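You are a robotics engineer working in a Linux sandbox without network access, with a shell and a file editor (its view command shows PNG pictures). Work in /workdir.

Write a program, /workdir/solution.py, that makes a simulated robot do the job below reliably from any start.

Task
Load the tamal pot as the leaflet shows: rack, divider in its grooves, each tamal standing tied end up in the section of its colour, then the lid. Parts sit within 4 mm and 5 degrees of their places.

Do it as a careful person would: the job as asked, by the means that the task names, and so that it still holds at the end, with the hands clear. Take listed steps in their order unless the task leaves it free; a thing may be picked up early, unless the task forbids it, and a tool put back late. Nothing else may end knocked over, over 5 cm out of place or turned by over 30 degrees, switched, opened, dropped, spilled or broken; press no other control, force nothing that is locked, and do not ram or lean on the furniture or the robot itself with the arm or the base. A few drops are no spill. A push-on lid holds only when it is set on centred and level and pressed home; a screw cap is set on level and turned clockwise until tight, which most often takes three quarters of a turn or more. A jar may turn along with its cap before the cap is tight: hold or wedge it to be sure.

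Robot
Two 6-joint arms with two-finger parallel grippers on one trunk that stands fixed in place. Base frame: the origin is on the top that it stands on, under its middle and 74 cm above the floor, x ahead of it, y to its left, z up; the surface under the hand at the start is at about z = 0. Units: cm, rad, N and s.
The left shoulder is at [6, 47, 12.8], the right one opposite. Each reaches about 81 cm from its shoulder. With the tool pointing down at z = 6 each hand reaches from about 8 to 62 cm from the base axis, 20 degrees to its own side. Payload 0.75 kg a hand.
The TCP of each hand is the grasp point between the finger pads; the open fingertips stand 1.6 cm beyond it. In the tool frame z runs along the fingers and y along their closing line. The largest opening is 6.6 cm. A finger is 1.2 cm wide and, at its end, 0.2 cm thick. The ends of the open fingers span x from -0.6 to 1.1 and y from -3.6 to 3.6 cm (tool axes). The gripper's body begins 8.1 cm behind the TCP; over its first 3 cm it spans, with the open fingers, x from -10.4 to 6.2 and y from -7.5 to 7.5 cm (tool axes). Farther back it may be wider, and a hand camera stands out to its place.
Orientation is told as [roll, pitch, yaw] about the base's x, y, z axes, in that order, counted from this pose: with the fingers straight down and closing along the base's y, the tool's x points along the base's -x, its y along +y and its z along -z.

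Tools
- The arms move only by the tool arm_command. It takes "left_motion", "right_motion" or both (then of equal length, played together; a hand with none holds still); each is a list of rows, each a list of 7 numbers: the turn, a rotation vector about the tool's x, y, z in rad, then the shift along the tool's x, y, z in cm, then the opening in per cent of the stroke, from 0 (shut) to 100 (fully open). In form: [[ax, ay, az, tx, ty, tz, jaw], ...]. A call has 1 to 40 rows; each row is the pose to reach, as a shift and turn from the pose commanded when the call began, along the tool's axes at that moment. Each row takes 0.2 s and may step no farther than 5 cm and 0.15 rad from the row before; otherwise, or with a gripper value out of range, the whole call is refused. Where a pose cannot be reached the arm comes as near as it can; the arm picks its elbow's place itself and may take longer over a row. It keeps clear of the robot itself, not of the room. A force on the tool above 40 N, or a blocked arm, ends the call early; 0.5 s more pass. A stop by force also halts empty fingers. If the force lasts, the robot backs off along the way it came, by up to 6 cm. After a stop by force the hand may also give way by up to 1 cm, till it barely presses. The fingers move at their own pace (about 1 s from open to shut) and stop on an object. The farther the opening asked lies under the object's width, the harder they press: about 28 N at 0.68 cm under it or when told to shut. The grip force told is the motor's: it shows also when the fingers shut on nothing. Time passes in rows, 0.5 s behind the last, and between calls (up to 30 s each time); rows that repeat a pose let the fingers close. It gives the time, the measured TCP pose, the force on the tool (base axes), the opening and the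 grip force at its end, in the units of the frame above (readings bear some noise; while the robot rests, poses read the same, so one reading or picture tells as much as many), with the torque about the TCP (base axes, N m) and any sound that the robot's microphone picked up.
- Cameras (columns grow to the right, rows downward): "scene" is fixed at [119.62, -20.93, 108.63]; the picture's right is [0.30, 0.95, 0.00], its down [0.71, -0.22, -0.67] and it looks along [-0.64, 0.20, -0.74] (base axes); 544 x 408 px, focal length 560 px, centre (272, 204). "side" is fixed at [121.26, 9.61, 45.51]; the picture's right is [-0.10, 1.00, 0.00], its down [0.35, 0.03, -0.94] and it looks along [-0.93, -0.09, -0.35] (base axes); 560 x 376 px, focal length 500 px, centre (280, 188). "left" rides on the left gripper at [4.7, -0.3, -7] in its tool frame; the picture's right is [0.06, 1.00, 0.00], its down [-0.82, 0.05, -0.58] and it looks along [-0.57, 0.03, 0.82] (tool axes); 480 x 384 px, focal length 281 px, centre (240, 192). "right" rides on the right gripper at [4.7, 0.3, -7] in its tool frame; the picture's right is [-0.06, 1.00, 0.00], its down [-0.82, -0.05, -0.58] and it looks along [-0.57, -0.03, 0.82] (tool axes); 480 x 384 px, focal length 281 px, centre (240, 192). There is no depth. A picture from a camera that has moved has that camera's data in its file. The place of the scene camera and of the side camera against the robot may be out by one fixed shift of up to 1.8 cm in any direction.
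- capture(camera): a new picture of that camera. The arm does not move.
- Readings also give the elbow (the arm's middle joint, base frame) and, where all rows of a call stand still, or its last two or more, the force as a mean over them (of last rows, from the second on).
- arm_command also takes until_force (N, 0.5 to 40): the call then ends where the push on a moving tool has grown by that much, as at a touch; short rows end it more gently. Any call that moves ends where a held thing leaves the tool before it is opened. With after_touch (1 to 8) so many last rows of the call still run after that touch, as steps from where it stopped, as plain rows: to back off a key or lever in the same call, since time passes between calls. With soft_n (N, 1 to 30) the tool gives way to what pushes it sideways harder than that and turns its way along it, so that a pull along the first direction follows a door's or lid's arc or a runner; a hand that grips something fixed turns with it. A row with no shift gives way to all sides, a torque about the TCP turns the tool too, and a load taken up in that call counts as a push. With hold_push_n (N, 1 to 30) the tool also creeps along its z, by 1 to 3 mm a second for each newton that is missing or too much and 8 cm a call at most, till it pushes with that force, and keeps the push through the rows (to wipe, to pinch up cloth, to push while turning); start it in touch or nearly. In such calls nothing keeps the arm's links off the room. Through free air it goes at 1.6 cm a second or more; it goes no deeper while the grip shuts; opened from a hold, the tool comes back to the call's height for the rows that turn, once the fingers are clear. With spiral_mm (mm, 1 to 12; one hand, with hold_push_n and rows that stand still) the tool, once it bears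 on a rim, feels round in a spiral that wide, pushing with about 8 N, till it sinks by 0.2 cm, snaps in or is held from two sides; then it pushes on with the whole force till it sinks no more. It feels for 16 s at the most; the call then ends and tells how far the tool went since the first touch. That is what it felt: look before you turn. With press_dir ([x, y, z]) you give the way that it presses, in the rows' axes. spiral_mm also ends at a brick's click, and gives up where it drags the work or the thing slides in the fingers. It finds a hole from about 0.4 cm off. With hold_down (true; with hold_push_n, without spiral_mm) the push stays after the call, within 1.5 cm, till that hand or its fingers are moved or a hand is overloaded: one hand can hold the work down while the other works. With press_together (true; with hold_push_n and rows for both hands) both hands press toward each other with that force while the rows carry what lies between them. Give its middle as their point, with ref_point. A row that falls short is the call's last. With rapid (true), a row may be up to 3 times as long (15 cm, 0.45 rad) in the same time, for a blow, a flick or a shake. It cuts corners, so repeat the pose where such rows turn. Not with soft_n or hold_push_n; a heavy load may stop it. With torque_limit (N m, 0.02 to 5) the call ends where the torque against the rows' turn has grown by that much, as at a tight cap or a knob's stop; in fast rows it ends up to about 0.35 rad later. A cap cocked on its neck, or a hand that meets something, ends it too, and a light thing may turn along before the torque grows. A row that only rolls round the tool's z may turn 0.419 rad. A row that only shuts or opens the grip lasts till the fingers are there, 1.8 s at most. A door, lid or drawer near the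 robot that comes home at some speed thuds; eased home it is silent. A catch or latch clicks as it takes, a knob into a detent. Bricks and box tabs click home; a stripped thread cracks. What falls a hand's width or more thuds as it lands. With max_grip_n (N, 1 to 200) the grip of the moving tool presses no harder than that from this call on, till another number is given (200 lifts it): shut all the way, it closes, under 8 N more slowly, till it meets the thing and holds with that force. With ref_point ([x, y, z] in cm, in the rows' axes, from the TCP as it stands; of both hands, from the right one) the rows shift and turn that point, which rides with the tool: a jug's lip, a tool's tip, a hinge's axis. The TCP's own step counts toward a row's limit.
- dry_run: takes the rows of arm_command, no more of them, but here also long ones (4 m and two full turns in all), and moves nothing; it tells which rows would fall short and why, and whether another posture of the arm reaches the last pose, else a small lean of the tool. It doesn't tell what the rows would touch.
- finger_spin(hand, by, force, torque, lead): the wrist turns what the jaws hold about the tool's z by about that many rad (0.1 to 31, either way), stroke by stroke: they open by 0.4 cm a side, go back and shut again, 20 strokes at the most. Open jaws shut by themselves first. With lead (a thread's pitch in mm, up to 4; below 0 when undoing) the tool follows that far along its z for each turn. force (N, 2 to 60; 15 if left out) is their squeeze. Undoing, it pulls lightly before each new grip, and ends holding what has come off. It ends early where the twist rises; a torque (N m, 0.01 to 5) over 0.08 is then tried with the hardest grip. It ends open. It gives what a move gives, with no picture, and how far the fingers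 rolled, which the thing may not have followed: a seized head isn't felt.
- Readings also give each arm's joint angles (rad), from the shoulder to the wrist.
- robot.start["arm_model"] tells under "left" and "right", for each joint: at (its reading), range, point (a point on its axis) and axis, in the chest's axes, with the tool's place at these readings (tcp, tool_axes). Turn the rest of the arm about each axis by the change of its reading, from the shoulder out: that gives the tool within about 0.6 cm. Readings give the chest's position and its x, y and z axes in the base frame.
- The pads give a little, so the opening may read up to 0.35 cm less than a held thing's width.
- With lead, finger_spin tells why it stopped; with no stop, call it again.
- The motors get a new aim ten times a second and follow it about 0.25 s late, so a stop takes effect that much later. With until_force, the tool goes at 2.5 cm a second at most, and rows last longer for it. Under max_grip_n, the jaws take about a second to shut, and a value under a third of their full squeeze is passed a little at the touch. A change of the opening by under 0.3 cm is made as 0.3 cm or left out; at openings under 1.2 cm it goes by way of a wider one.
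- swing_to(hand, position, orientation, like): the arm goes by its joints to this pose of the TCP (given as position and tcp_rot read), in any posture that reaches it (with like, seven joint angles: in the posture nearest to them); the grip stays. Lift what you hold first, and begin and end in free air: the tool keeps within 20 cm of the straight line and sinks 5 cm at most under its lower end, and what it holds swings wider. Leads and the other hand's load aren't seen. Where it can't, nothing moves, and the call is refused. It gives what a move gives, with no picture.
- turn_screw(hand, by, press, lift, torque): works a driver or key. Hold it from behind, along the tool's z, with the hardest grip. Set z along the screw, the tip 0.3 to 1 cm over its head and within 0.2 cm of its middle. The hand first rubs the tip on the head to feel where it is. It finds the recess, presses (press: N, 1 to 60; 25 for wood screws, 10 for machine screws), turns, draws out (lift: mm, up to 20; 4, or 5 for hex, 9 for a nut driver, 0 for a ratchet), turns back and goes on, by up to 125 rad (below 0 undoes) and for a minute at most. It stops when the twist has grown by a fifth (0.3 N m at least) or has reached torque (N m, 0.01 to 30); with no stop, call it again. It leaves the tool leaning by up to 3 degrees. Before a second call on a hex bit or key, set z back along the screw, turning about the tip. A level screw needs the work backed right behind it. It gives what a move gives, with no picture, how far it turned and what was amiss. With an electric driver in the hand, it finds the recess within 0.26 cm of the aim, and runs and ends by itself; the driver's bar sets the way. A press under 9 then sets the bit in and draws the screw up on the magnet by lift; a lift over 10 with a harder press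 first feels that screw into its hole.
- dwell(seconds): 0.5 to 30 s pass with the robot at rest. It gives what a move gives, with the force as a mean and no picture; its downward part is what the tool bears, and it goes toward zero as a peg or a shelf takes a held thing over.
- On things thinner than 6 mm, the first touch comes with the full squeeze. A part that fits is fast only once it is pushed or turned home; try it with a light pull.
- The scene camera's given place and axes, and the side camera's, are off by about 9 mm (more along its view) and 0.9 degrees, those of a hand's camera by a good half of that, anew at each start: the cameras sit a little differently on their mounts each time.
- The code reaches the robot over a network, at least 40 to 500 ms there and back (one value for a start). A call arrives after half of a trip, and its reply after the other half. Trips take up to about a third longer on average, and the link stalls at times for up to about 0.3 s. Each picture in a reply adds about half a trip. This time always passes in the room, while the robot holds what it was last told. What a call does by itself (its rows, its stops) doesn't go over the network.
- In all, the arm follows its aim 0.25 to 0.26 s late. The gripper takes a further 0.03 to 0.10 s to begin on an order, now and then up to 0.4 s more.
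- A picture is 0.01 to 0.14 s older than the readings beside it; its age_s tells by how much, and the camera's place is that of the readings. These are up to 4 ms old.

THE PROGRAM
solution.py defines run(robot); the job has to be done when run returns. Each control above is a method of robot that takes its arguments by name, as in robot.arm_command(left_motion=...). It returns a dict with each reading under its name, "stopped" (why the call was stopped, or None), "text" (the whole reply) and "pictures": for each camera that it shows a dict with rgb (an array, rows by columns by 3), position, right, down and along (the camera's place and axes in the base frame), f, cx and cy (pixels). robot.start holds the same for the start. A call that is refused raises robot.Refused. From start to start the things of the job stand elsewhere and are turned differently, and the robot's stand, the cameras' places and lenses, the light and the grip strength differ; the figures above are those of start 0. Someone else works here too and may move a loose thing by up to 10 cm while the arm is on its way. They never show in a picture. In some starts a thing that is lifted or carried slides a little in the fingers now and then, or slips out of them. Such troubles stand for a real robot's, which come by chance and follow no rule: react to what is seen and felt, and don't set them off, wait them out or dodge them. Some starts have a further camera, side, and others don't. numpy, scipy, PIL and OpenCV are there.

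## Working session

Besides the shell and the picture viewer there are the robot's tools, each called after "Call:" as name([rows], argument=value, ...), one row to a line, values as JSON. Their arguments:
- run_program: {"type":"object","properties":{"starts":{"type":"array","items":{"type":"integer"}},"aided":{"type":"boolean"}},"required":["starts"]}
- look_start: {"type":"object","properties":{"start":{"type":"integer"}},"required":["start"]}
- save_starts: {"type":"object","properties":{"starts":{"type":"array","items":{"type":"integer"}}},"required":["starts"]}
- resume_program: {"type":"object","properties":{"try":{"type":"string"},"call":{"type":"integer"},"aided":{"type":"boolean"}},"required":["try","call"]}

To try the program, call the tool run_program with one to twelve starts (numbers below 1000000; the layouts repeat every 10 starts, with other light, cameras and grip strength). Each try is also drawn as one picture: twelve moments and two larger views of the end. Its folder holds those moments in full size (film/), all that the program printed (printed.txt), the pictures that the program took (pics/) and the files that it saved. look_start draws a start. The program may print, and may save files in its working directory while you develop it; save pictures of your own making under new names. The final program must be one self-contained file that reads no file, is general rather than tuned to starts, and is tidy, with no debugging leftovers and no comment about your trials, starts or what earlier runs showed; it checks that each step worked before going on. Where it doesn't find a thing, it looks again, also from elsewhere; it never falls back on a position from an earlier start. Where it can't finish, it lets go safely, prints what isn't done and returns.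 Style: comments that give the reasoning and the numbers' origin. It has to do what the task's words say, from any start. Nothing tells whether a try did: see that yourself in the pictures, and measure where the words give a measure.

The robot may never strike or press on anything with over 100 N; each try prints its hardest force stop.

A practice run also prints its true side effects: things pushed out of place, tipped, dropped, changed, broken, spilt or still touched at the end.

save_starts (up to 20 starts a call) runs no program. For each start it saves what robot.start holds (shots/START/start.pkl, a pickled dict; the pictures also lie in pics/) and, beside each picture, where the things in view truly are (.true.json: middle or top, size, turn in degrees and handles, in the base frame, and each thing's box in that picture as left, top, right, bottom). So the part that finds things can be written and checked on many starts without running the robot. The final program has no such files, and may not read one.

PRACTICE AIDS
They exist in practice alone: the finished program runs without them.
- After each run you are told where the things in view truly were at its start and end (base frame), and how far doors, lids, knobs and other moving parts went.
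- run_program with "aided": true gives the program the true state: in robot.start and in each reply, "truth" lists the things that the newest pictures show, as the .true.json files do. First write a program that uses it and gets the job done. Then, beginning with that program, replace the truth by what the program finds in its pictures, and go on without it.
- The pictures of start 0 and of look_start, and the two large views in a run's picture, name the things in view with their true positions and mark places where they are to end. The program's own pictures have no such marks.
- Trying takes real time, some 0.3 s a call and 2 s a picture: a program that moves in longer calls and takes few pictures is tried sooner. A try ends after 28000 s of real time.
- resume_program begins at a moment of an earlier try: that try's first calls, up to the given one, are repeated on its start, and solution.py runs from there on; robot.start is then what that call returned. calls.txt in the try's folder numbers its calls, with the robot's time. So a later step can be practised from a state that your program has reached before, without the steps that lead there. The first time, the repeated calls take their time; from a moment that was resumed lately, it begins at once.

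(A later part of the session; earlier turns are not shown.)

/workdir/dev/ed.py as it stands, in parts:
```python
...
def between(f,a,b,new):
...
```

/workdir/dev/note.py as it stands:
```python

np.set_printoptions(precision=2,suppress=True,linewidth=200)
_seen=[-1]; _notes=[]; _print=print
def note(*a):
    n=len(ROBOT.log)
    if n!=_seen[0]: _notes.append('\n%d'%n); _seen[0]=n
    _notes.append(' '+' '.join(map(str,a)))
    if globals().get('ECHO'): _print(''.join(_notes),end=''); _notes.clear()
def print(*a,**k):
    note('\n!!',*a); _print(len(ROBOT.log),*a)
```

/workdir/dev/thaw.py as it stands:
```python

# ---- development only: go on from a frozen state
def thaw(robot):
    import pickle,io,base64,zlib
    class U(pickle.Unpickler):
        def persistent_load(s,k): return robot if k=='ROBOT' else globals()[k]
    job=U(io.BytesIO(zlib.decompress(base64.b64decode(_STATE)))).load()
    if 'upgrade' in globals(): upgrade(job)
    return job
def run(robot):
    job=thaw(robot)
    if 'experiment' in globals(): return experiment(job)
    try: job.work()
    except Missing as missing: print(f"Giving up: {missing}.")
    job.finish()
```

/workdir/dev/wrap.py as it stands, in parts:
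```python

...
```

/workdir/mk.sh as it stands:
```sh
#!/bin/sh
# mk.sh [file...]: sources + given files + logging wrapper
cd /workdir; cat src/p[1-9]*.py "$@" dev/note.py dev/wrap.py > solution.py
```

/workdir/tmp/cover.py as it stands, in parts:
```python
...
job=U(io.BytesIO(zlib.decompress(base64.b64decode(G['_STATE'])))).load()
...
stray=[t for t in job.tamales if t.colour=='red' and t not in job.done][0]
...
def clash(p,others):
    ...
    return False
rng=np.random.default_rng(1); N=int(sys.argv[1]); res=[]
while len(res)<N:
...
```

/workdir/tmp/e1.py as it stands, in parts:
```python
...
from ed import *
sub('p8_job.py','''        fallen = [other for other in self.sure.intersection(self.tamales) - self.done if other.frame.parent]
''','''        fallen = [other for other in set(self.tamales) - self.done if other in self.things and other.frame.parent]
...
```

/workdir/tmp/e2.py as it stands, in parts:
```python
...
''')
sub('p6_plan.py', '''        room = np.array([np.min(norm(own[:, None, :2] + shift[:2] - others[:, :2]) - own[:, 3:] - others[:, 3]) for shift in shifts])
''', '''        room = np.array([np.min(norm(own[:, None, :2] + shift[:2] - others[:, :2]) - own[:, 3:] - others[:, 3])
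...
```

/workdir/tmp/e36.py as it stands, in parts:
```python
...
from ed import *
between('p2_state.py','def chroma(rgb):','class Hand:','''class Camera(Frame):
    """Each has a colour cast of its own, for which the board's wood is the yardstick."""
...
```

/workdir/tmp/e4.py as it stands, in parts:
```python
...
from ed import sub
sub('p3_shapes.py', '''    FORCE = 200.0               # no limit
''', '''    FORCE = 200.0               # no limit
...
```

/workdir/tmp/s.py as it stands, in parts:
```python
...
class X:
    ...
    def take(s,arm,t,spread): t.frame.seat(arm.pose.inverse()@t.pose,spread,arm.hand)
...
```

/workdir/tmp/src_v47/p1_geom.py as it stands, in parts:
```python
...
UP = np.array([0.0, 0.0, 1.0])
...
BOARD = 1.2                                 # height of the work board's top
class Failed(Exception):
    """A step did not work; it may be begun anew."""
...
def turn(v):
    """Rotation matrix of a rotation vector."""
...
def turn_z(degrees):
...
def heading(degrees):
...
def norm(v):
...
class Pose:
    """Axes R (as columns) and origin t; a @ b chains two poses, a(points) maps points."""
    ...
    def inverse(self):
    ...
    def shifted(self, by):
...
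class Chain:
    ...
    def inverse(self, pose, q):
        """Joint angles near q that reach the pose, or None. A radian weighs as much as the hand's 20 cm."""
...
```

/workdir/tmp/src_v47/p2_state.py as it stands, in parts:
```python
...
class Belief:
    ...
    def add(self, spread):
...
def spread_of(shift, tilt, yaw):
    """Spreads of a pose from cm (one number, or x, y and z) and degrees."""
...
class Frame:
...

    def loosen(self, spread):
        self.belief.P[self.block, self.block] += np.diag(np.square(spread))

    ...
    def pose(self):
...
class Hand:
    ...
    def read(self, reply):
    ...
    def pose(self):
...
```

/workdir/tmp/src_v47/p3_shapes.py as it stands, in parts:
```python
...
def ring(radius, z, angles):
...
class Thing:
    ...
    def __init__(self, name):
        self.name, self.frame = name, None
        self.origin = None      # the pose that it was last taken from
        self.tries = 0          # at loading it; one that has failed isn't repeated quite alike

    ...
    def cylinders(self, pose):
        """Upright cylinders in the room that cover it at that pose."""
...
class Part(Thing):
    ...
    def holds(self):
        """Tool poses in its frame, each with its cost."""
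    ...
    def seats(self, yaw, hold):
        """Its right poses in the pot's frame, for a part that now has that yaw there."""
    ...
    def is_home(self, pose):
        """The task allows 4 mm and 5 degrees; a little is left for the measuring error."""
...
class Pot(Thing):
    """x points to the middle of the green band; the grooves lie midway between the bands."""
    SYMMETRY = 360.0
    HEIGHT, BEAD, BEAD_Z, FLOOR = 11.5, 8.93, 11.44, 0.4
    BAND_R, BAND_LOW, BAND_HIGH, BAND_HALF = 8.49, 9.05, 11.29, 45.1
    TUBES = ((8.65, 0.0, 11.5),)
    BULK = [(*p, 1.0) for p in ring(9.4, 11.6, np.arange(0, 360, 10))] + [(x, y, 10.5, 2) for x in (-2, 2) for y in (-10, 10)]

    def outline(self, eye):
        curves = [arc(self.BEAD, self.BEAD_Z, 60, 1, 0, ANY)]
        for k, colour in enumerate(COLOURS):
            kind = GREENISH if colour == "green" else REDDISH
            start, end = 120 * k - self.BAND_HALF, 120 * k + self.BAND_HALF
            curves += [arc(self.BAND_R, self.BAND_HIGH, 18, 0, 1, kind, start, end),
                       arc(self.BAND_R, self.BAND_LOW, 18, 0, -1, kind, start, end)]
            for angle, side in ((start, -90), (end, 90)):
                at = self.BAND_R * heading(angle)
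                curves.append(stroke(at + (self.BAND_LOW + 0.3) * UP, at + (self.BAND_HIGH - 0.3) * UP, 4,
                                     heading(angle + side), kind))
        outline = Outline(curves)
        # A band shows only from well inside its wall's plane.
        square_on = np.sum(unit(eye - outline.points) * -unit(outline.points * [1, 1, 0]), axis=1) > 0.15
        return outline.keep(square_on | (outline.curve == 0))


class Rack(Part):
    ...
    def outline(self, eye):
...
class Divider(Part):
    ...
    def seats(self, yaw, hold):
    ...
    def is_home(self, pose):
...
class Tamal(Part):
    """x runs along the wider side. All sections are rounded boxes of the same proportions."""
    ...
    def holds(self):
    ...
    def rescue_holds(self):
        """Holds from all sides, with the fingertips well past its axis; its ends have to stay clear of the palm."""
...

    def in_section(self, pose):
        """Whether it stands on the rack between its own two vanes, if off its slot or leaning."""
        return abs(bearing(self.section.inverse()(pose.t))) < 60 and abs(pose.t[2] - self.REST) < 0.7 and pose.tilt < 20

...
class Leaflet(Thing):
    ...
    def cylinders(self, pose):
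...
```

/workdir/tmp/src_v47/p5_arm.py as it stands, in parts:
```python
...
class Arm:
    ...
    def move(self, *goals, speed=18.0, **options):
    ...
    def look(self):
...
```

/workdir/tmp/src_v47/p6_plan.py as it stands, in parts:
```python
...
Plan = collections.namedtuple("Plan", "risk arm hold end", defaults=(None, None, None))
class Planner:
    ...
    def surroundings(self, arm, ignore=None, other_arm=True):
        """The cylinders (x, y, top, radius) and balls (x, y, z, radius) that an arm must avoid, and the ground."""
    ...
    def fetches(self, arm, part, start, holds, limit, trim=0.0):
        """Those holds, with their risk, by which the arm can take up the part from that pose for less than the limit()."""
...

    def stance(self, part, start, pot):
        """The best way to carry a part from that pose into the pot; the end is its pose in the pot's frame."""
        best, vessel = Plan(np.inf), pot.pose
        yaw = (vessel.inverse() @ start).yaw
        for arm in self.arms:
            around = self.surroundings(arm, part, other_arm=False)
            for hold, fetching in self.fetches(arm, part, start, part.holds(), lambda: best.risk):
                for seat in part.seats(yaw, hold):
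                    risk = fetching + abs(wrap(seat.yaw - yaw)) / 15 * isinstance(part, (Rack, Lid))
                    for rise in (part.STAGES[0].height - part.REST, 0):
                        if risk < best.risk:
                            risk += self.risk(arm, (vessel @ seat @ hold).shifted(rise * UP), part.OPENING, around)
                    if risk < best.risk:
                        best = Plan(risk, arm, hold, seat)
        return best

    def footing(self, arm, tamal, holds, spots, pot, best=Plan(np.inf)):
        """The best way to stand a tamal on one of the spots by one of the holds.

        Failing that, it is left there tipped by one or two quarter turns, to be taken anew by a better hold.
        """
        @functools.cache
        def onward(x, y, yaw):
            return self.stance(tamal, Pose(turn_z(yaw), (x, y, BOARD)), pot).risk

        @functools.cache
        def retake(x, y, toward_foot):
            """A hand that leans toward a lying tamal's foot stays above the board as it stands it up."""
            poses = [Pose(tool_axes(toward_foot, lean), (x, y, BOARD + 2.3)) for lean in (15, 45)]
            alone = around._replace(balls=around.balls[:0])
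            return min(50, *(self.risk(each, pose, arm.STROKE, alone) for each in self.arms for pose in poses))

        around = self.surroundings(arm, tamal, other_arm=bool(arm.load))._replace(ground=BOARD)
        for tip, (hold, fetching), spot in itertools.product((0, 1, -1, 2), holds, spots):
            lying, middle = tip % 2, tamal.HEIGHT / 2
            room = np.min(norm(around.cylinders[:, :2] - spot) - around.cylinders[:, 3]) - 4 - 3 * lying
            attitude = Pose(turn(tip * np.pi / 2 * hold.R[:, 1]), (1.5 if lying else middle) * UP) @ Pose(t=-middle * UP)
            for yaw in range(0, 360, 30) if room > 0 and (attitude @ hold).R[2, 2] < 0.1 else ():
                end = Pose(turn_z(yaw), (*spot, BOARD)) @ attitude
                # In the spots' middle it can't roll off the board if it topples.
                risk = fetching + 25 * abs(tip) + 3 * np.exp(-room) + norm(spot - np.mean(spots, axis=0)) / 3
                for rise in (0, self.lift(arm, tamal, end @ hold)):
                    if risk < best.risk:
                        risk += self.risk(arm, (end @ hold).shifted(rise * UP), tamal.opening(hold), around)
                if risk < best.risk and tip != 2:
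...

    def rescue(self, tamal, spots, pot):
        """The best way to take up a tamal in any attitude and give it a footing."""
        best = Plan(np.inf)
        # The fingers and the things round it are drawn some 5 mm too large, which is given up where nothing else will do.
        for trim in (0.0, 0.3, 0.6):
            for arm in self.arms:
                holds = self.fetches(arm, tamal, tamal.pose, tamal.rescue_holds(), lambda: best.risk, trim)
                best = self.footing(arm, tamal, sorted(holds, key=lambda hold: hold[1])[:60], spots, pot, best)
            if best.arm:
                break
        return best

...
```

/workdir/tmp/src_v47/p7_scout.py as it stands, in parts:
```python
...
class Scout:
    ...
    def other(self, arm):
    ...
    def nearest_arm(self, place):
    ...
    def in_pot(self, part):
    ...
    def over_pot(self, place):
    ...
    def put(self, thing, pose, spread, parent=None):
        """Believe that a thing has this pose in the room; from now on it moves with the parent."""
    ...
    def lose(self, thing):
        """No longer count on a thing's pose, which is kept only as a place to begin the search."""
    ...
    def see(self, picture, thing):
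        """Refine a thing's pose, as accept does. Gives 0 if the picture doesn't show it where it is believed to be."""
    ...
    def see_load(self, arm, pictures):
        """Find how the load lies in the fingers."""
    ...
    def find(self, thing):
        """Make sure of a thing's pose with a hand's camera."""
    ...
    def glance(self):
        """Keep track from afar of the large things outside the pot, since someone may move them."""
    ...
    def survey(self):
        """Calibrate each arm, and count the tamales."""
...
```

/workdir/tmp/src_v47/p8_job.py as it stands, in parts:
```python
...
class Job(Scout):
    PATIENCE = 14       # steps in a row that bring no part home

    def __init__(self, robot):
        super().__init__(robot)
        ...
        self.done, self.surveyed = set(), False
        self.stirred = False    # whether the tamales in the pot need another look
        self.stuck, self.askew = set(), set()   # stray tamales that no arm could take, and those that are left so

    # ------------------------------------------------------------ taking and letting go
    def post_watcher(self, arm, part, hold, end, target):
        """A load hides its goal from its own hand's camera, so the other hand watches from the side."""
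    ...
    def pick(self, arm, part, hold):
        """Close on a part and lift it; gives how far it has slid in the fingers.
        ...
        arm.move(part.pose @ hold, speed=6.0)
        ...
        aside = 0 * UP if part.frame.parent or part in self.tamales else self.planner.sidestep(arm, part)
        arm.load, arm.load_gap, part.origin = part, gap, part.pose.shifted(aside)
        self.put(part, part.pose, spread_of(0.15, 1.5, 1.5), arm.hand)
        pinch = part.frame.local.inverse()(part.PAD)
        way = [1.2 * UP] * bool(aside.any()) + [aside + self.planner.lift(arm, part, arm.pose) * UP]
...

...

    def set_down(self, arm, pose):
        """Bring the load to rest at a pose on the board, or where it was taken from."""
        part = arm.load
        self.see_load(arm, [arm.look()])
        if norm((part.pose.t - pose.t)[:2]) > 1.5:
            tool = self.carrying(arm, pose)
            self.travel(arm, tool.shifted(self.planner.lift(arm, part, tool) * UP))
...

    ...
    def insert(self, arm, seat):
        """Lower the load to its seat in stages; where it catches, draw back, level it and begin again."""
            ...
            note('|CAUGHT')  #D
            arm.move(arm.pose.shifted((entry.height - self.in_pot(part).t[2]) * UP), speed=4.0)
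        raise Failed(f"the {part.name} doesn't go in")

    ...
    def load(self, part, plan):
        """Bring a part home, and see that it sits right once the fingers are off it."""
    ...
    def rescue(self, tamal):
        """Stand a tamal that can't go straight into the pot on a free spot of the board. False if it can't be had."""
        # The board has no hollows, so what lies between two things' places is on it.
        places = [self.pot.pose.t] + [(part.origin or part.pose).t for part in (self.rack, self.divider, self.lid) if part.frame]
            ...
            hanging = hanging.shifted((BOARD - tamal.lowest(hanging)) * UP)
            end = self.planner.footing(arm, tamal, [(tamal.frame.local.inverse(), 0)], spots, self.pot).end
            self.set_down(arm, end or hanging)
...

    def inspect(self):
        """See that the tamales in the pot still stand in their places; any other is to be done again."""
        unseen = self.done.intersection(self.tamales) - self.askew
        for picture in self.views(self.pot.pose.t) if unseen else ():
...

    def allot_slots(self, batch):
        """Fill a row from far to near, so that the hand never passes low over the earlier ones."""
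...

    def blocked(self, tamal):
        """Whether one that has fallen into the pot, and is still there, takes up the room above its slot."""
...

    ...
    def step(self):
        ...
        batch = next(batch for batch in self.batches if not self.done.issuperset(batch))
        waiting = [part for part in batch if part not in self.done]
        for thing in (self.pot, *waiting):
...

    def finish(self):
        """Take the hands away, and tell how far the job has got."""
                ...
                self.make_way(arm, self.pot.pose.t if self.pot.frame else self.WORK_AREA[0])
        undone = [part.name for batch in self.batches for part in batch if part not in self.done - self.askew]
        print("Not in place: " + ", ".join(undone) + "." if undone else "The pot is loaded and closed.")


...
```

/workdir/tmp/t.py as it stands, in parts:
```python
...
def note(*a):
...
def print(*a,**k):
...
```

```bash
cd /workdir; cat > tmp/cover2.py <<'E'
"""share of flat in-pot poses for which a grip exists once the divider is out"""
exec(open('/workdir/tmp/cover.py').read().split("rng=np.random")[0])
rng=np.random.default_rng(1); N=int(sys.argv[1]); res=[]
for t in job.tamales:
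    if t in job.things: job.lose(t)
job.put(job.divider,job.divider.origin,spread_of(.1,1,1))
while len(res)<N:
    mid=rng.uniform(2,7)*heading(120*rng.integers(3)+rng.uniform(-55,55))+(Tamal.REST+1.45)*UP; way=rng.uniform(0,360)
    p=Pose(turn_z(way)@turn([0,np.pi/2,0])@turn_z(90),mid)@Pose(t=-5.05*UP)
    if clash(p,[]): continue
    job.put(stray,job.pot.pose@p,spread_of(.1,1,1),job.pot.frame)
    out=[]
    for trim in (0,.3,.6):
        hs=[(r,a.side,h) for a in job.arms for h,r in job.planner.fetches(a,stray,stray.pose,stray.rescue_holds(),lambda:np.inf,trim)]
        if hs: break
    res.append(bool(hs))
    if hs:
        r,s,h=min(hs,key=lambda x:x[0]); print('r %.1f trim %.1f n %d risk %.0f %s h %.1f'%(norm(mid[:2]),trim,len(hs),r,s,h(stray.PAD)[2]),(stray.pose@h).R[2].round(2),flush=True)
    else: print('r %.1f NONE'%norm(mid[:2]),flush=True)
print(np.mean(res))
E
OPENBLAS_NUM_THREADS=1 timeout 550 python3 tmp/cover2.py 24
```

```text
r 4.6 NONE
r 5.3 NONE
r 4.7 trim 0.6 n 1 risk 20 left h 2.0 [-0.   -0.5  -0.87]
r 4.9 NONE
r 4.9 trim 0.6 n 1 risk 21 right h 2.0 [-0.    0.5  -0.87]
r 4.9 NONE
r 5.3 trim 0.6 n 1 risk 31 left h 8.2 [-0.   -0.5  -0.87]
r 4.8 trim 0.6 n 1 risk 17 left h 6.5 [-0.   -0.5  -0.87]
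r 5.3 NONE
r 4.6 NONE
r 4.8 trim 0.6 n 1 risk 21 left h 2.0 [-0.   -0.5  -0.87]
r 4.6 NONE
r 5.2 trim 0.6 n 2 risk 22 left h 2.0 [-0.   -0.5  -0.87]
r 4.5 NONE
r 4.9 NONE
r 4.9 trim 0.6 n 1 risk 16 right h 6.5 [-0.    0.5  -0.87]
r 4.6 trim 0.6 n 1 risk 21 left h 2.0 [-0.   -0.5  -0.87]
r 4.9 NONE
r 5.1 NONE
r 4.4 trim 0.6 n 1 risk 51 left h 9.3 [-0.   -0.5  -0.87]
r 4.7 NONE
r 5.2 NONE
r 5.0 NONE
r 4.9 NONE
0.375
```

```bash
cd /workdir; grep -n "def \|^class " src/p4_sight.py; sed -n '/def scan/,$p' src/p4_sight.py | head -150
```

```text
5:def sample(image, at):
13:def blur(image, sigma):
17:def chroma(rgb):
23:def step_strength(slope, kind):
35:class Picture:
41:    def __init__(self, data, camera, fingers=None):
49:    def still(self):
55:    def pixels(self, seen):
59:    def project(self, points):
62:    def clear(self, at, margin=4):
73:    def cells(self, at):
78:    def husks(self):
95:    def moved(self, image, way):
99:    def darkness(self, radius):
108:    def likeness(self, kind, direction, slack):
136:    def find_edges(self, at, normals, kinds, reach):
164:    def find_dots(self, at, radius):
178:class Sight:
182:    def __init__(self, belief, things, arms):
185:    def hidden(self, picture, thing, points):
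197:    def sample_wood(self, picture, pot):
207:    def visible(self, picture, thing, pose):
215:    def drawn(picture, outline, pose):
225:    def scores(self, picture, thing, pose, shifts, slack):
248:    def search(self, picture, thing, pose, reach, swing=0.0, coarse=False, taken=()):
272:    def scan(self, picture, thing, centre, reach, yaw=0.0, count=3):
294:    def best(self, pictures, thing, poses, shifts, slack, cost=0.0):
303:    def climb(self, pictures, thing, pose, slack):
316:    def husk_poses(self, pictures, tamal, centre, reach):
340:    def fallen_poses(self, pictures, part):
349:    def hunt(self, pictures, part, centre, reach):
363:    def measure(self, picture, thing, pose, reach):
390:    def misses(self, picture, pairs):
402:    def fit(self, picture, thing, pose):
    def scan(self, picture, thing, centre, reach, yaw=0.0, count=3):
        """The best separate matches of a standing thing anywhere within reach of a place, best first."""
        eye = picture.camera.pose.t
        tile = min(reach, 0.11 * norm(centre - eye) + 2)
        line = np.arange(-np.ceil(reach / tile), np.ceil(reach / tile) + 1) * 1.4 * tile
        places = np.array([(centre[0] + x, centre[1] + y, thing.GROUND) for x in line for y in line
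                           if np.hypot(x, y) < reach + 0.3 * tile])
        at = picture.project(places + 4 * UP)
        edge = 0.7 * picture.f * tile / norm(places - eye)[:, None]
        in_view = np.all((at > -edge) & (at < picture.size + edge), axis=1)
        taken = [other for other in self.things if other is not thing]
        found = [self.search(picture, thing, Pose(turn_z(yaw), place), tile, thing.SYMMETRY / 2, True, taken)
                 for place in places[in_view]]
        found = sorted(found, key=lambda match: -match[0])[:2 * count]
        found = [self.search(picture, thing, pose, 0.15 * tile, min(thing.SYMMETRY, 60 / thing.SPAN), taken=taken)
                 for _, pose in found]
        best = []
        for score, pose in sorted(found, key=lambda match: -match[0]):
            if all(norm(pose.t - other.t) > 3 for _, other in best):
                best.append((score, pose))
        return best[:count]

    def best(self, pictures, thing, poses, shifts, slack, cost=0.0):
        """The best match in all pictures of one of the poses at one of the shifts: (score, pose).

        The cost, by pose and shift, decides between matches that are nearly as good.
        """
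        table = np.mean([[self.scores(picture, thing, pose, shifts, slack) for pose in poses] for picture in pictures], axis=0)
        i, j = np.unravel_index((table * (1 - cost)).argmax(), table.shape)
        return table[i, j], poses[i].shifted(shifts[j])

    def climb(self, pictures, thing, pose, slack):
        """Shift and turn a pose about its middle, in steps that suit the slack, as long as the match improves."""
        step = 0.15 * slack
        shifts = step * grid(*[range(-2, 3)] * 3)
        for _ in range(6):
            axes = pose.R.T[:2 + (thing.SPAN > 1 and thing.SYMMETRY > 0)]
            poses = [pose] + [pose.swung(axis * step / max(3.5, thing.SPAN), thing.middle(pose)) for axis in (*axes, *-axes)]
            cost = 0.002 * (norm(shifts) / step + (np.arange(len(poses)) > 0)[:, None])
            before, (score, pose) = pose, self.best(pictures, thing, poses, shifts, slack, cost)
            if np.allclose(pose.t, before.t):
                break
        return score, pose

    def husk_poses(self, pictures, tamal, centre, reach):
        """Rough poses for a tamal in any attitude: along the space that all pictures show in its colour."""
        line, heights = np.arange(-reach, reach, 0.5), np.arange(0.5, 18, 0.5)
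        cells = grid(centre[0] + line, centre[1] + line, heights)
        husk = np.array([picture.husks[tamal.number][picture.cells(picture.project(cells))] > 0.5 for picture in pictures])
        some = np.flatnonzero(husk[..., 0].sum(axis=0) >= 2)
        # A picture tells nothing of a cell that is hidden, or that lies before a known tamal of that colour.
        known = np.reshape([(*other.pose(z * UP), 2.2) for other in self.things for z in range(1, 11)
                            if other.name == tamal.name], (-1, 4))
        tells = np.array([picture.clear(picture.project(cells[some])) & ~self.hidden(picture, tamal, cells[some])
                          & ~passes(picture.camera.pose.t, cells[some], known, beyond=True) for picture in pictures])
        solid = np.zeros(len(cells), bool)
        solid[some] = (tells.sum(axis=0) >= 2) & np.all(husk[:, some, 1] | ~tells, axis=0)
        labels = ndimage.label(ndimage.binary_dilation(solid.reshape(len(line), len(line), -1)))[0].ravel() * solid
        sizes = np.bincount(labels)
        for label in [k for k in np.argsort(-sizes) if k and sizes[k] > 25][:3]:
            lump = cells[labels == label]
            middle, longest = lump.mean(axis=0), np.linalg.eigh(np.cov(lump.T))[1][:, -1]
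            for axis in (longest, -longest, UP):
                level = heading(bearing(axis) + 90)
                R, top = np.c_[level, np.cross(axis, level), axis], np.percentile((lump - middle) @ axis, 97)
                # Either all of it shows, or only the tied end.
                yield from (Pose(R, middle - back * axis) for back in (4.5, tamal.HEIGHT - top))

    def fallen_poses(self, pictures, part):
        """Rough poses for a steel part that may have come to lie at any height below where it was last known."""
        last, line = part.pose, np.arange(-6, 6.1, 0.8)
        tilts = [np.radians(tilt) * heading(way) for tilt in (14, 28) for way in range(0, 360, 45)] + [0 * UP]
        for z in np.arange(last.t[2], 0, -1.2):
            level = Pose(turn_z(last.yaw), (*last.t[:2], z))
            poses = [level.swung(tilt, part.middle(level)) for tilt in tilts]
            yield self.best(pictures, part, poses, grid(line, line, [0]), 4)[1]

    def hunt(self, pictures, part, centre, reach):
        """The best match of a part in any attitude, in pictures from several sides."""
        rough = self.husk_poses(pictures, part, centre, reach) if isinstance(part, Tamal) else self.fallen_poses(pictures, part)
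        twins = [other.middle(other.pose) for other in self.things if other is not part and other.name == part.name]
        matches = [(0.0, pose) for pose in (part.pose, part.origin, *rough) if pose]
        for slack, turns, keep in ((4, [0], 4), (2, [0], 2), (1, {0, part.SYMMETRY / 2}, 1)):
            matches = [self.climb(pictures, part, pose @ Pose(turn_z(by)), slack) for _, pose in matches for by in turns]
            # A match that lies on a known tamal is that one.
            matches = [(score * all(norm(part.middle(pose) - twin) > part.GIRTH for twin in twins), pose)
                       for score, pose in matches]
            # Few things come to rest on their heads, so that takes a clearly better match.
            matches = sorted(matches, key=lambda match: -match[0] * (0.85 if match[1].tilt > 120 else 1))[:keep]
        return Match(*matches[0], pictures)

    def measure(self, picture, thing, pose, reach):
        """Pair outline points with what is found within reach (pixels) of them."""
        outline = self.visible(picture, thing, pose)
        at, _, depth = self.drawn(picture, outline.keep(outline.kind < HUSK), pose)
        if thing is picture.fingers:
            outline.keep(np.all((at > 4) & (at < picture.size - 5), axis=1))
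        else:
            outline.keep(picture.clear(at) & (depth > 1))
        at, normals, depth = self.drawn(picture, outline, pose)
        edge, dot = outline.kind != DOT, outline.kind == DOT
        found, good = at.copy(), np.zeros(len(at), bool)
        if edge.any():
            offset, strength = picture.find_edges(at[edge], normals[edge], outline.kind[edge], reach)
            found[edge] += offset[:, None] * normals[edge]
            good[edge] = strength > picture.FAINT
        if dot.any():
            found[dot], darkness = picture.find_dots(at[dot], self.HOLE * picture.f / depth[dot])
            good[dot] = darkness > 0.15
        # A dot is measured twice, along both axes of the picture.
        rows = np.r_[np.flatnonzero(good), np.flatnonzero(good & dot)]
        normals[dot] = [1, 0]
        normals = normals[rows]
        normals[good.sum():] = [0, 1]
        return dict(thing=thing, points=outline.points[rows], found=found[rows], normals=normals,
                    curve=outline.curve[rows], dot=dot[rows], expected=len(at) + dot.sum(),
                    near=np.maximum(1.2, thing.ROUGH * picture.f / depth[rows]))

    def misses(self, picture, pairs):
        """The pixel misses of the pairs, and how each unknown would shrink them."""
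        camera, camera_twists = picture.camera.locate()
        pose, twists = pairs["thing"].frame.locate()
        points = pose(pairs["points"])
        seen = camera.inverse()(points)
        normals = pairs["normals"]
        miss = np.sum((pairs["found"] - picture.pixels(seen)) * normals, axis=1)
        way = np.c_[normals, -np.sum(normals * seen[:, :2], axis=1) / seen[:, 2]] * picture.f / seen[:, 2:]
        way = way @ camera.R.T
        return miss, np.c_[np.cross(points, way), way] @ (twists - camera_twists)

    def fit(self, picture, thing, pose):
        """Update the belief from a thing's outline near that pose.

        Gives the share of the outline that matches, and by how many spreads the belief had to move.
        """
        belief = self.belief
        prior, certainty = belief.x.copy(), np.linalg.inv(belief.P)
        for reach, tolerance in ((5.0, 4.0), (3.0, 1.5), (2.0, 1.0)):
            pairs = self.measure(picture, thing, pose, reach)
            if len(pairs["points"]) < 9:
                return 0.0, 0.0
            for iteration in range(4):
                miss, J = self.misses(picture, pairs)
                # The guess may lie far from the belief, so at first no pair counts as an outlier.
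                trust = np.ones(len(miss)) if reach == 5.0 and iteration == 0 else 1 / (1 + (miss / tolerance) ** 2) ** 2
                weight = trust / np.where(pairs["dot"], 0.4, 0.6) ** 2
                A = certainty + J.T @ (weight[:, None] * J)
                b = certainty @ (prior - belief.x) + J.T @ (weight * miss)
                # Blur shifts a whole edge alike, by some 0.4 pixels: many points on it don't average that out.
                for curve in set(pairs["curve"][~pairs["dot"]]):
```

```bash
cd /workdir; for r in 046_start6 046_start9 046_start14 046_start5 045_start2 045_start5; do echo "== $r"; grep -v "^truly" runs/$r/printed.txt | cut -c1-140 | head -14; done; cat dev/ed.py
```

```text
== 046_start6
205 INJECT red tamal [23.7  5.7 15.6]
208 Beginning anew: injected slip.
248 INJECT red tamal [22.4 11.4 15.4]
251 Beginning anew: injected slip.
275 STOP stopped in row 30 (left hand): the held thing left the tool
276 Beginning anew: the left arm was stopped in row 30 (left hand): the held thing left the tool.
359 INJECT red tamal [26.9  1.1 15.6]
362 Beginning anew: injected slip.
384 STOP stopped in row 8 (right hand): the held thing left the tool
385 Beginning anew: the right arm was stopped in row 8 (right hand): the held thing left the tool.
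460 Beginning anew: there is no way to load the red tamal.
461 Beginning anew: there is no way to load the pink tamal.
486 Beginning anew: there is no way to load the red tamal.
511 Beginning anew: there is no way to load the pink tamal.
== 046_start9
32 Beginning anew: the rack is no longer where it was.
152 INJECT green tamal [13.3  9.5 13.6]
155 Beginning anew: injected slip.
194 Beginning anew: there is no way to load the green tamal.
201 Beginning anew: the red tamal is no longer where it was.
287 INJECT red tamal [24.7  9.6 14.1]
290 Beginning anew: injected slip.
376 INJECT red tamal [24.   5.6 15.5]
379 Beginning anew: injected slip.
411 Beginning anew: the red tamal is no longer where it was.
425 Beginning anew: there is no way to load the red tamal.
426 Beginning anew: there is no way to load the pink tamal.
512 Beginning anew: there is no way to load the red tamal.
575 Beginning anew: there is no way to load the pink tamal.
== 046_start14
169 INJECT green tamal [14.5 17.2 12.8]
172 Beginning anew: injected slip.
223 INJECT red tamal [24.7  6.9 16.9]
226 Beginning anew: injected slip.
275 INJECT red tamal [29.   0.8 15.5]
278 Beginning anew: injected slip.
351 Beginning anew: there is no way to load the red tamal.
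352 Beginning anew: there is no way to load the pink tamal.
362 Beginning anew: there is no way to load the red tamal.
387 Beginning anew: there is no way to load the pink tamal.
396 Beginning anew: there is no way to load the red tamal.
421 Beginning anew: there is no way to load the pink tamal.
430 Beginning anew: there is no way to load the red tamal.
455 Beginning anew: there is no way to load the pink tamal.
== 046_start5
20 Beginning anew: the right hand's camera doesn't show the pot and its fingers as it should.
160 INJECT green tamal [19.7  3.3 14.9]
163 Beginning anew: injected slip.
192 Beginning anew: the left arm can't reach [53.8 -1.  11.8].
199 STOP stopped in row 9 (left hand): the force on the tool changed by as much as was asked
204 STOP stopped in row 5 (left hand): the force on the tool changed by as much as was asked
210 STOP stopped in row 9 (left hand): the force on the tool changed by as much as was asked
214 STOP stopped in row 5 (left hand): the force on the tool changed by as much as was asked
241 INJECT green tamal [24.4 -0.6 15.4]
244 Beginning anew: injected slip.
291 Beginning anew: the left arm can't reach [50.9  2.  21. ].
304 STOP stopped in row 5 (left hand): the force on the tool changed by as much as was asked
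313 STOP stopped in row 7 (left hand): the force on the tool changed by as much as was asked
344 INJECT green tamal [37.1 -3.2 28. ]
== 045_start2
147 INJECT green tamal [20.9  1.7 15. ]
150 Beginning anew: injected slip.
188 Beginning anew: no arm can take the green tamal.
274 INJECT pink tamal [27.5  9.7 15.5]
277 Beginning anew: injected slip.
301 Beginning anew: the left arm finds no free way.
303 STOP stopped in row 31 (left hand): the force on the tool changed by as much as was asked
337 Beginning anew: the left arm can't reach [50.4  1.8 14.8].
377 Beginning anew: the left arm finds no free way.
411 STOP stopped in row 12 (left hand): the held thing left the tool
412 Beginning anew: the left arm was stopped in row 12 (left hand): the held thing left the tool.
474 STOP stopped in row 8 (left hand): the held thing left the tool
475 Beginning anew: the left arm was stopped in row 8 (left hand): the held thing left the tool.
516 Beginning anew: the pink tamal isn't seen to sit right.
== 045_start5
20 Beginning anew: the right hand's camera doesn't show the pot and its fingers as it should.
168 INJECT green tamal [19.8  3.6 14.9]
171 Beginning anew: injected slip.
194 Beginning anew: the left arm finds no free way.
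235 INJECT green tamal [24.2 -0.6 15.2]
238 Beginning anew: injected slip.
259 Beginning anew: the fingers didn't close on the green tamal.
282 Beginning anew: the green tamal has slipped out.
347 Beginning anew: the fingers didn't close on the green tamal.
394 Beginning anew: the fingers didn't close on the green tamal.
421 INJECT green tamal [41.6 -8.4 15.9]
424 Beginning anew: injected slip.
467 Beginning anew: no arm can take the green tamal.
644 Beginning anew: the green tamal is no longer where it was.
def sub(f,a,b,n=1):
    f='/workdir/src/'+f if '/' not in f else f
    s=open(f).read(); assert s.count(a)>=1,(f,a); open(f,'w').write(s.replace(a,b) if n==0 else s.replace(a,b,n))
def between(f,a,b,new):
    f='/workdir/src/'+f if '/' not in f else f
    s=open(f).read(); i=s.index(a); j=s.index(b,i) if b else len(s); open(f,'w').write(s[:i]+new+s[j:])
```

```bash
cd /workdir; python3 - <<'E'
import sys; sys.path.insert(0,'dev'); from ed import *
# spots
sub('p6_plan.py','''    def footing(self, arm, tamal, holds, spots, pot, best=Plan(np.inf)):
        """The best way to stand a tamal on one of the spots by one of the holds.
''','''    def spots(self, around):
        """The roomiest spots of the board, each with its room. It has no hollows, so all between two things is on it."""
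        places = [(thing.first or thing.pose).t[:2] for thing in self.things if isinstance(thing, (Pot, Part))]
        points = np.vstack([np.linspace(a, b, 9) for a, b in itertools.combinations(places, 2)])
        room = np.min(norm(points[:, None] - around.cylinders[:, :2]) - around.cylinders[:, 3], axis=1)
        chosen = []
        for k in np.argsort(-room):
            if all(norm(points[k] - points[other]) > 5 for other in chosen):
                chosen.append(k)
        return points[chosen[:10]], room[chosen[:10]]

    def footing(self, arm, tamal, holds, pot, best=Plan(np.inf)):
        """The best way to stand a tamal on the board by one of the holds.
''')
sub('p6_plan.py','''        for tip, (hold, fetching), spot in itertools.product((0, 1, -1, 2), holds, spots):
            lying, middle = tip % 2, tamal.HEIGHT / 2
            room = np.min(norm(around.cylinders[:, :2] - spot) - around.cylinders[:, 3]) - 4 - 3 * lying
''','''        spots, rooms = self.spots(around)
        for tip, (hold, fetching), (spot, room) in itertools.product((0, 1, -1, 2), holds, zip(spots, rooms)):
            lying, middle = tip % 2, tamal.HEIGHT / 2
            room -= 4 + 3 * lying
''')
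sub('p6_plan.py','def rescue(self, tamal, spots, pot):','def rescue(self, tamal, pot):')
sub('p6_plan.py','[:60], spots, pot, best)','[:60], pot, best)')
sub('p3_shapes.py','''        self.origin = None      # the pose that it was last taken from
''','''        self.first = self.origin = None     # the poses that it was first and last taken from
''')
E
cat > tmp/cover3.py <<'E'
"""share of poses on the unloaded rack for which a rescue is planned"""
exec(open('/workdir/tmp/cover.py').read().split("rng=np.random")[0])
rng=np.random.default_rng(1); N=int(sys.argv[1]); res=[]
for t in [*job.large,*job.tamales]: t.first=t.origin
for t in job.tamales:
    if t.origin: job.put(t,t.origin,spread_of(.1,1,1))
for p in (job.divider,job.rack): job.put(p,p.origin,spread_of(.1,1,1))
print(job.rack.pose.t,job.divider.pose.t)
print(np.c_[job.planner.spots(job.planner.surroundings(job.arms[0],stray))])
for k in range(N):
    a=360*k/N; mid=4.9*heading(a)+(Rack.DECK+1.45)*UP; way=a+90+180*rng.integers(2)
    p=Pose(turn_z(way)@turn([0,np.pi/2,0])@turn_z(90),mid)@Pose(t=-5.05*UP)
    job.put(stray,Pose(t=job.rack.pose.t)@p,spread_of(.1,1,1))
    t0=time.process_time(); pl=job.planner.rescue(stray,job.pot); res.append(bool(pl.arm))
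    print('a %3d way %3d'%(a,way%360), 'risk %.0f %s h %.1f tool'%(pl.risk,pl.arm.side,pl.hold(stray.PAD)[2])+str((stray.pose@pl.hold).R[2])+' end %s tilt %.0f'%(pl.end.t,pl.end.tilt) if pl.arm else 'NONE','%.0fs'%(time.process_time()-t0),flush=True)
print(np.mean(res))
E
OPENBLAS_NUM_THREADS=1 timeout 560 python3 tmp/cover3.py 12
```

```text
[ 43.71 -17.19   1.2 ] [51.21  2.04  1.2 ]
[[28.61 -0.4   8.19]
 [32.94 15.51  6.09]
 [42.07  8.78  5.9 ]
 [52.45 -5.66  5.71]
 [37.51 12.14  4.98]
 [43.49  2.44  4.83]
 [26.12  4.09  3.1 ]
 [27.95 13.01  3.06]
 [33.52  1.72  3.05]
 [30.77 -5.26  3.05]]
a   0 way  90 risk 47 left h 7.9 tool[-0.84  0.26 -0.48] end [42.07  8.78  1.2 ] tilt 0 11s
a  30 way 300 risk 19 right h 4.2 tool[ 0.68  0.26 -0.68] end [52.45 -5.66  1.2 ] tilt 0 3s
a  60 way 330 risk 61 right h 9.2 tool[ 0.25  0.26 -0.93] end [52.45 -5.66  1.2 ] tilt 0 3s
a  90 way   0 risk 106 right h 9.5 tool[-0.48 -0.26 -0.84] end [27.3  -5.28  2.7 ] tilt 90 12s
a 120 way 210 NONE 10s
a 150 way 240 NONE 19s
a 180 way  90 risk 106 right h 9.5 tool[-0.48 -0.26 -0.84] end [27.3  -5.28  2.7 ] tilt 90 20s
a 210 way 120 risk 66 right h 4.7 tool[ 0.48 -0.26 -0.84] end [52.45 -5.66 11.3 ] tilt 180 5s
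a 240 way 330 risk 20 right h 4.3 tool[ 0.48  0.26 -0.84] end [52.45 -5.66  1.2 ] tilt 0 3s
a 270 way   0 risk 21 right h 4.3 tool[ 0.48  0.26 -0.84] end [52.45 -5.66  1.2 ] tilt 0 2s
a 300 way 210 NONE 26s
a 330 way  60 risk 71 right h 6.6 tool[-0.22  0.5  -0.84] end [28.61 -5.45  2.7 ] tilt 90 16s
0.75
```

```bash
cd /workdir; python3 - <<'E'
import sys; sys.path.insert(0,'dev'); from ed import *
sub('p3_shapes.py','''    BULK = [(*p, 1.0) for p in ring(9.4, 11.6, np.arange(0, 360, 10))] + [(x, y, 10.5, 2) for x in (-2, 2) for y in (-10, 10)]
''','''    BULK = ([(0, 0, FLOOR, BEAD)] + [(*p, 1.0) for p in ring(9.4, 11.6, np.arange(0, 360, 10))]
            + [(x, y, 10.5, 2) for x in (-2, 2) for y in (-10, 10)])       # floor, wall and handles
''')
between('p3_shapes.py','    def in_section(self, pose):','    def outline(self, eye):\n        skin','')
sub('p6_plan.py','''    def stance(self, part, start, pot):
        """The best way to carry a part from that pose into the pot; the end is its pose in the pot's frame."""
''','''    def stance(self, part, start, pot, seats=None):
        """The best way to carry a part between that pose and one of its seats, which are in the pot's frame."""
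''')
sub('p6_plan.py','for seat in part.seats(yaw, hold):','for seat in seats or part.seats(yaw, hold):')
J='p8_job.py'
sub(J,'''    PATIENCE = 14       # steps in a row that bring no part home
''','''    # A plain run takes 13 steps, and emptying the pot to begin again some 25 more.
    STEPS, PATIENCE = 80, 14    # in all, and in a row without a part going in or out
''')
sub(J,'''        self.stuck, self.askew = set(), set()   # stray tamales that no arm could take, and those that are left so
''','''        self.stuck = set()      # tamales that no arm could take where they had fallen into the pot
''')
sub(J,'''part.pose.shifted(aside)
        self.put(part''','''part.pose.shifted(aside)
        part.first = part.first or part.origin
        self.put(part''')
sub(J,'''    def set_down(self, arm, pose):
        """Bring the load to rest at a pose on the board, or where it was taken from."""
        part = arm.load
        self.see_load(arm, [arm.look()])
        if norm((part.pose.t - pose.t)[:2]) > 1.5:
''','''    def draw_out(self, arm):
        """Raise the load straight up, till it is clear of the pot."""
        arm.move(arm.pose.shifted((arm.load.STAGES[0].height - self.in_pot(arm.load).t[2]) * UP), speed=4.0)

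    def set_down(self, arm, pose):
        """Bring the load to rest at a pose on the board, or where it was taken from."""
        part = arm.load
        self.see_load(arm, [arm.look()])
        if norm((part.pose.t - pose.t)[:2]) > 1.5:
            if self.over_pot(part.pose.t) and part not in self.tamales:
                self.draw_out(arm)
''')
sub(J,'''            arm.move(arm.pose.shifted((entry.height - self.in_pot(part).t[2]) * UP), speed=4.0)
''','''            self.draw_out(arm)
''')
between(J,'        # The board has no hollows, so what lies','        if arm:\n            note','''        _, arm, hold, end = self.planner.rescue(tamal, self.pot)
''')
sub(J,', 0)], spots, self.pot).end',', 0)], self.pot).end')
sub(J,'''    def inspect(self):''','''    def homes(self, part, stray):
        """Poses to take a part back to, the best first. The rack is turned so that the stray on it has the most room."""
        if part is not self.rack:
            return [part.first]
        riding = part.pose.inverse()(stray.middle(stray.pose))
        others = np.vstack([thing.cylinders(thing.pose) for thing in self.things if thing not in (part, stray)])
        return sorted((part.first @ Pose(turn_z(by)) for by in range(0, 360, 60)),
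                      key=lambda home: -np.min(norm(others[:, :2] - home(riding)[:2]) - others[:, 3]))

    def unload(self, stray):
        """Make room round a stray in the pot: take out its nearest neighbour, the divider, at last the rack with it."""
        upper = self.done.intersection(self.tamales) or self.done.intersection([self.divider]) or self.done
        for part in sorted(upper, key=lambda part: norm(part.pose.t - stray.middle(stray.pose))):
            for home in self.homes(part, stray):
                _, arm, hold, _ = self.planner.stance(part, home, self.pot, [self.in_pot(part)])
                if arm:
                    note('\\n== UNLOAD %s %s lean %.0f' % (part.name, arm.side, 180 - hold.tilt), home.t, home.yaw)  #D
                    self.see(self.post_watcher(arm, part, hold, home, self.pot.pose(12 * UP)), self.pot)
                    self.put(stray, stray.pose, spread_of(0.25, 2, 5), self.rack.frame)
                    self.sure.discard(stray)
                    self.done.remove(part)
                    self.pick(arm, part, hold)
                    self.set_down(arm, home)
                    return
        raise Failed(f"the {stray.name} can't be got out of the pot")

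    def inspect(self):''')
sub(J,'self.done.intersection(self.tamales) - self.askew','self.done.intersection(self.tamales)')
between(J,'    def blocked(self, tamal):','    def finish(self):','''    def clear_strays(self, strays):
        """Take a step toward standing up tamales that have fallen. False if there is none to take."""
        if any(self.rescue(tamal) for tamal in strays):
            return True
        # One outside the pot may wait till its neighbours have been loaded.
        stray = next((tamal for tamal in strays if tamal.frame.parent), None)
        if stray in self.stuck:
            self.unload(stray)
        elif stray:
            # Before the pot is emptied for it, it gets a second look.
            self.stuck.add(stray)
            self.sure.discard(stray)
        return bool(stray)

    def step(self):
        """Do the next thing that the leaflet's order and the present state call for."""
        if not self.surveyed:
            self.survey()
            self.surveyed = True
        self.glance()
        batch = next(batch for batch in self.batches if not self.done.issuperset(batch))
        waiting = [part for part in batch if part not in self.done]
        loose = [tamal for tamal in self.tamales if tamal not in self.done and (tamal.origin or tamal in batch)]
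        for thing in (self.pot, *loose, *waiting):
            if thing not in self.sure:
                self.find(thing)
        self.allot_slots(loose)
        for part in (*loose, *waiting):
            if part.is_home(self.in_pot(part)):
                self.done.add(part)
                return
        strays = [tamal for tamal in loose if tamal.frame.parent or tamal.pose.tilt > 20]
        if self.clear_strays(strays):
            return
        if self.stirred:
            self.inspect()
            return
        plans = {part: self.planner.stance(part, part.pose, self.pot) for part in waiting if part not in strays}
        # One that has been handled before may stand less safely, so it goes first.
        part = min(plans, key=lambda part: plans[part].risk - 20 * bool(part.origin), default=None)
        if part and plans[part].arm:
            self.load(part, plans[part])
        elif not any(self.rescue(tamal) for tamal in plans if tamal in loose):
            self.sure -= set(waiting)
            if waiting[0] in loose:
                # Those of another colour may be in the way, and the order among tamales does no harm.
                self.batches.remove(batch)
                self.batches.insert(-1, batch)
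            # The elbow passes close over the leaflet, whose bulk is drawn generously.
            self.leaflet.berth = max(-0.5, self.leaflet.berth - 0.5)
            raise Failed(f"there is no way to load the {waiting[0].name}")

    def work(self):
        idle = 0
        for _ in range(self.STEPS):
            before = set(self.done)
            try:
                self.step()
            except Failed as trouble:
                note('\\nTROUBLE')  #D
                print(f"Beginning anew: {trouble}.")
                for arm in self.arms:
                    self.free(arm)
            idle = idle + 1 if self.done == before else 0
            if self.lid in self.done or idle == self.PATIENCE:
                return

''')
between(J,'    def allot_slots(self, batch):','    def clear_strays','''    def allot_slots(self, tamales):
        """Fill a row from far to near, so that the hand never passes low over the earlier ones."""
        for tamal in tamales:
            section, shoulder = self.pot.pose @ tamal.section, self.nearest_arm(tamal.pose.t).chain.shoulder
            taken = [other.slot for other in self.done if other.name == tamal.name]
            free = [slot for slot in Tamal.SLOTS if slot not in taken]
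            if tamal.frame.parent:
                tamal.slot = min(free, key=lambda slot: norm(section((*slot, 0)) - tamal.pose.t))
            else:
                tamal.slot = max(free, key=lambda slot: norm(section((*slot, 0)) - shoulder))

''')
sub(J,'if part not in self.done - self.askew]','if part not in self.done]')
E
OPENBLAS_NUM_THREADS=1 timeout 560 python3 tmp/cover3.py 12; for r in "046_start14 351" "046_start9 425" "046_start6 460"; do OPENBLAS_NUM_THREADS=1 timeout 1500 python3 dev/freeze.py $r >/tmp/fr_${r// /_}.txt 2>&1 & done; sleep 1
```

```text
[ 43.71 -17.19   1.2 ] [51.21  2.04  1.2 ]
[[ 32.94  15.51   6.09]
 [ 42.07   8.78   5.9 ]
 [ 52.45  -5.66   5.71]
 [ 37.51  12.14   4.98]
 [ 43.49   2.44   4.83]
 [ 27.95  13.01   3.06]
 [ 41.62  -2.85   2.92]
 [ 47.46  -7.58   2.54]
 [ 57.43  -6.85   2.03]
 [ 53.68 -16.47   1.18]]
a   0 way  90 risk 47 left h 7.9 tool[-0.84  0.26 -0.48] end [42.07  8.78  1.2 ] tilt 0 6s
a  30 way 300 risk 16 right h 4.2 tool[ 0.68  0.26 -0.68] end [52.45 -5.66  1.2 ] tilt 0 2s
a  60 way 330 risk 58 right h 9.2 tool[ 0.25  0.26 -0.93] end [52.45 -5.66  1.2 ] tilt 0 2s
a  90 way   0 NONE 8s
a 120 way 210 NONE 8s
a 150 way 240 NONE 15s
a 180 way  90 NONE 15s
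a 210 way 120 risk 63 right h 4.7 tool[ 0.48 -0.26 -0.84] end [52.45 -5.66 11.3 ] tilt 180 3s
a 240 way 330 risk 17 right h 4.3 tool[ 0.48  0.26 -0.84] end [52.45 -5.66  1.2 ] tilt 0 3s
a 270 way   0 risk 18 right h 4.3 tool[ 0.48  0.26 -0.84] end [52.45 -5.66  1.2 ] tilt 0 2s
a 300 way 210 NONE 16s
a 330 way  60 NONE 12s
0.5
```

```bash
cd /workdir; sed -i 's/^for k in range(N):/for k,flip in itertools.product(range(N),(0,1)):/; s/way=a+90+180\*rng.integers(2)/way=a+90+180*flip/' tmp/cover3.py; OPENBLAS_NUM_THREADS=1 timeout 575 python3 tmp/cover3.py 12 | tail -25; cat /tmp/fr_*
```

```text
a   0 way  90 risk 47 left h 7.9 tool[-0.84  0.26 -0.48] end [42.07  8.78  1.2 ] tilt 0 7s
a   0 way 270 risk 86 left h 2.4 tool[-0.84  0.26 -0.48] end [42.07  8.78 11.3 ] tilt 180 11s
a  30 way 120 risk 23 left h 4.1 tool[-0.84 -0.26 -0.48] end [42.07  8.78  1.2 ] tilt 0 4s
a  30 way 300 risk 16 right h 4.2 tool[ 0.68  0.26 -0.68] end [52.45 -5.66  1.2 ] tilt 0 3s
a  60 way 150 risk 65 right h 4.7 tool[ 0.48  0.26 -0.84] end [52.45 -5.66 11.3 ] tilt 180 6s
a  60 way 330 risk 58 right h 9.2 tool[ 0.25  0.26 -0.93] end [52.45 -5.66  1.2 ] tilt 0 3s
a  90 way 180 NONE 8s
a  90 way   0 NONE 10s
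a 120 way 210 NONE 9s
a 120 way  30 NONE 9s
a 150 way 240 NONE 16s
a 150 way  60 NONE 10s
a 180 way 270 NONE 18s
a 180 way  90 NONE 16s
a 210 way 300 risk 23 right h 6.3 tool[ 0.48 -0.26 -0.84] end [52.45 -5.66  1.2 ] tilt 0 3s
a 210 way 120 risk 63 right h 4.7 tool[ 0.48 -0.26 -0.84] end [52.45 -5.66 11.3 ] tilt 180 3s
a 240 way 330 risk 17 right h 4.3 tool[ 0.48  0.26 -0.84] end [52.45 -5.66  1.2 ] tilt 0 3s
a 240 way 150 risk 63 right h 4.7 tool[ 0.48  0.26 -0.84] end [52.45 -5.66 11.3 ] tilt 180 6s
a 270 way   0 risk 18 right h 4.3 tool[ 0.48  0.26 -0.84] end [52.45 -5.66  1.2 ] tilt 0 2s
a 270 way 180 risk 64 right h 4.7 tool[ 0.48  0.26 -0.84] end [52.45 -5.66 11.3 ] tilt 180 10s
a 300 way  30 NONE 13s
a 300 way 210 NONE 17s
a 330 way  60 NONE 12s
a 330 way 240 NONE 15s
0.5
ok 442173 ['green tamal', 'red tamal', 'divider', 'green tamal', 'rack', 'green tamal', 'red tamal']
```

```bash
cd /workdir; python3 - <<'E'
import sys; sys.path.insert(0,'dev'); from ed import *
J='p8_job.py'
between(J,'    def homes(self, part, stray):','    def inspect(self):','''    def homes(self, part, stray):
        """Poses to take a part back to, the best first. The rack is turned so that the stray on it is easiest to take."""
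        def prospect(home):
            with part.frame.supposed(home):
                return self.planner.rescue(stray, self.pot).risk

        if part is self.rack:
            return sorted((part.first @ Pose(turn_z(by)) for by in range(0, 360, 60)), key=prospect)
        return [part.first]

    def unload(self, stray):
        """Make room round a stray in the pot: take out its nearest neighbour, the divider, at last the rack with it."""
        self.put(stray, stray.pose, spread_of(0.25, 2, 5), self.rack.frame)
        self.sure.discard(stray)
        upper = self.done.intersection(self.tamales) or self.done.intersection([self.divider]) or self.done
        for part in sorted(upper, key=lambda part: norm(part.pose.t - stray.middle(stray.pose))):
            for home in self.homes(part, stray):
                _, arm, hold, _ = self.planner.stance(part, home, self.pot, [self.in_pot(part)])
                if arm:
                    note('\\n== UNLOAD %s %s lean %.0f' % (part.name, arm.side, 180 - hold.tilt), home.t, home.yaw)  #D
                    self.see(self.post_watcher(arm, part, hold, home, self.pot.pose(12 * UP)), self.pot)
                    self.done.remove(part)
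                    self.pick(arm, part, hold)
                    self.set_down(arm, home)
                    return
        raise Failed(f"the {stray.name} can't be got out of the pot")

''')
sub('p2_state.py','''    def loosen(self, spread):''','''    @contextlib.contextmanager
    def supposed(self, pose):
        """For the sake of a plan, let it stand at that pose in the room."""
        kept, self.guess, self.parent = (self.guess, self.parent), pose, None
        yield
        self.guess, self.parent = kept

    def loosen(self, spread):''')
E
cat > dev/up.py <<'E'

def upgrade(job):
    pockets=[np.array(f[:2]) for f in job.planner.fixtures[3:]]
    for a in job.arms: a.__dict__.setdefault('force',0.)
    for t in job.large: t.first=t.origin
    for t,p in zip(job.tamales,pockets): t.first=t.origin and Pose(turn_z(_YAW(job)),(*p,BOARD))
    job.stuck=set(); job.batches=[[job.rack],[job.divider],*(job.tamales[k:k+3] for k in (0,3,6)),[job.lid]]
def _YAW(job):
    pockets=[np.array(f[:2]) for f in job.planner.fixtures[3:]]
    return next(t.origin.yaw for t,p in zip(job.tamales,pockets) if t.origin and norm(t.origin.t[:2]-p)<.7)
E
sleep 120; cat /tmp/fr_*; ls tmp/st_*; pgrep -f freeze
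```

```text
ok 442173 ['green tamal', 'red tamal', 'divider', 'green tamal', 'rack', 'green tamal', 'red tamal']
ok 452989 ['divider', 'green tamal', 'rack', 'red tamal', 'green tamal', 'red tamal', 'green tamal']
ok 457324 ['green tamal', 'rack', 'red tamal', 'green tamal', 'red tamal', 'divider']
tmp/st_041_start145_233.py
tmp/st_046_start14_351.py
tmp/st_046_start6_460.py
tmp/st_046_start9_425.py
```

```bash
cd /workdir; ./mk.sh tmp/st_046_start14_351.py dev/thaw.py dev/up.py
```

```text
(no output)
```

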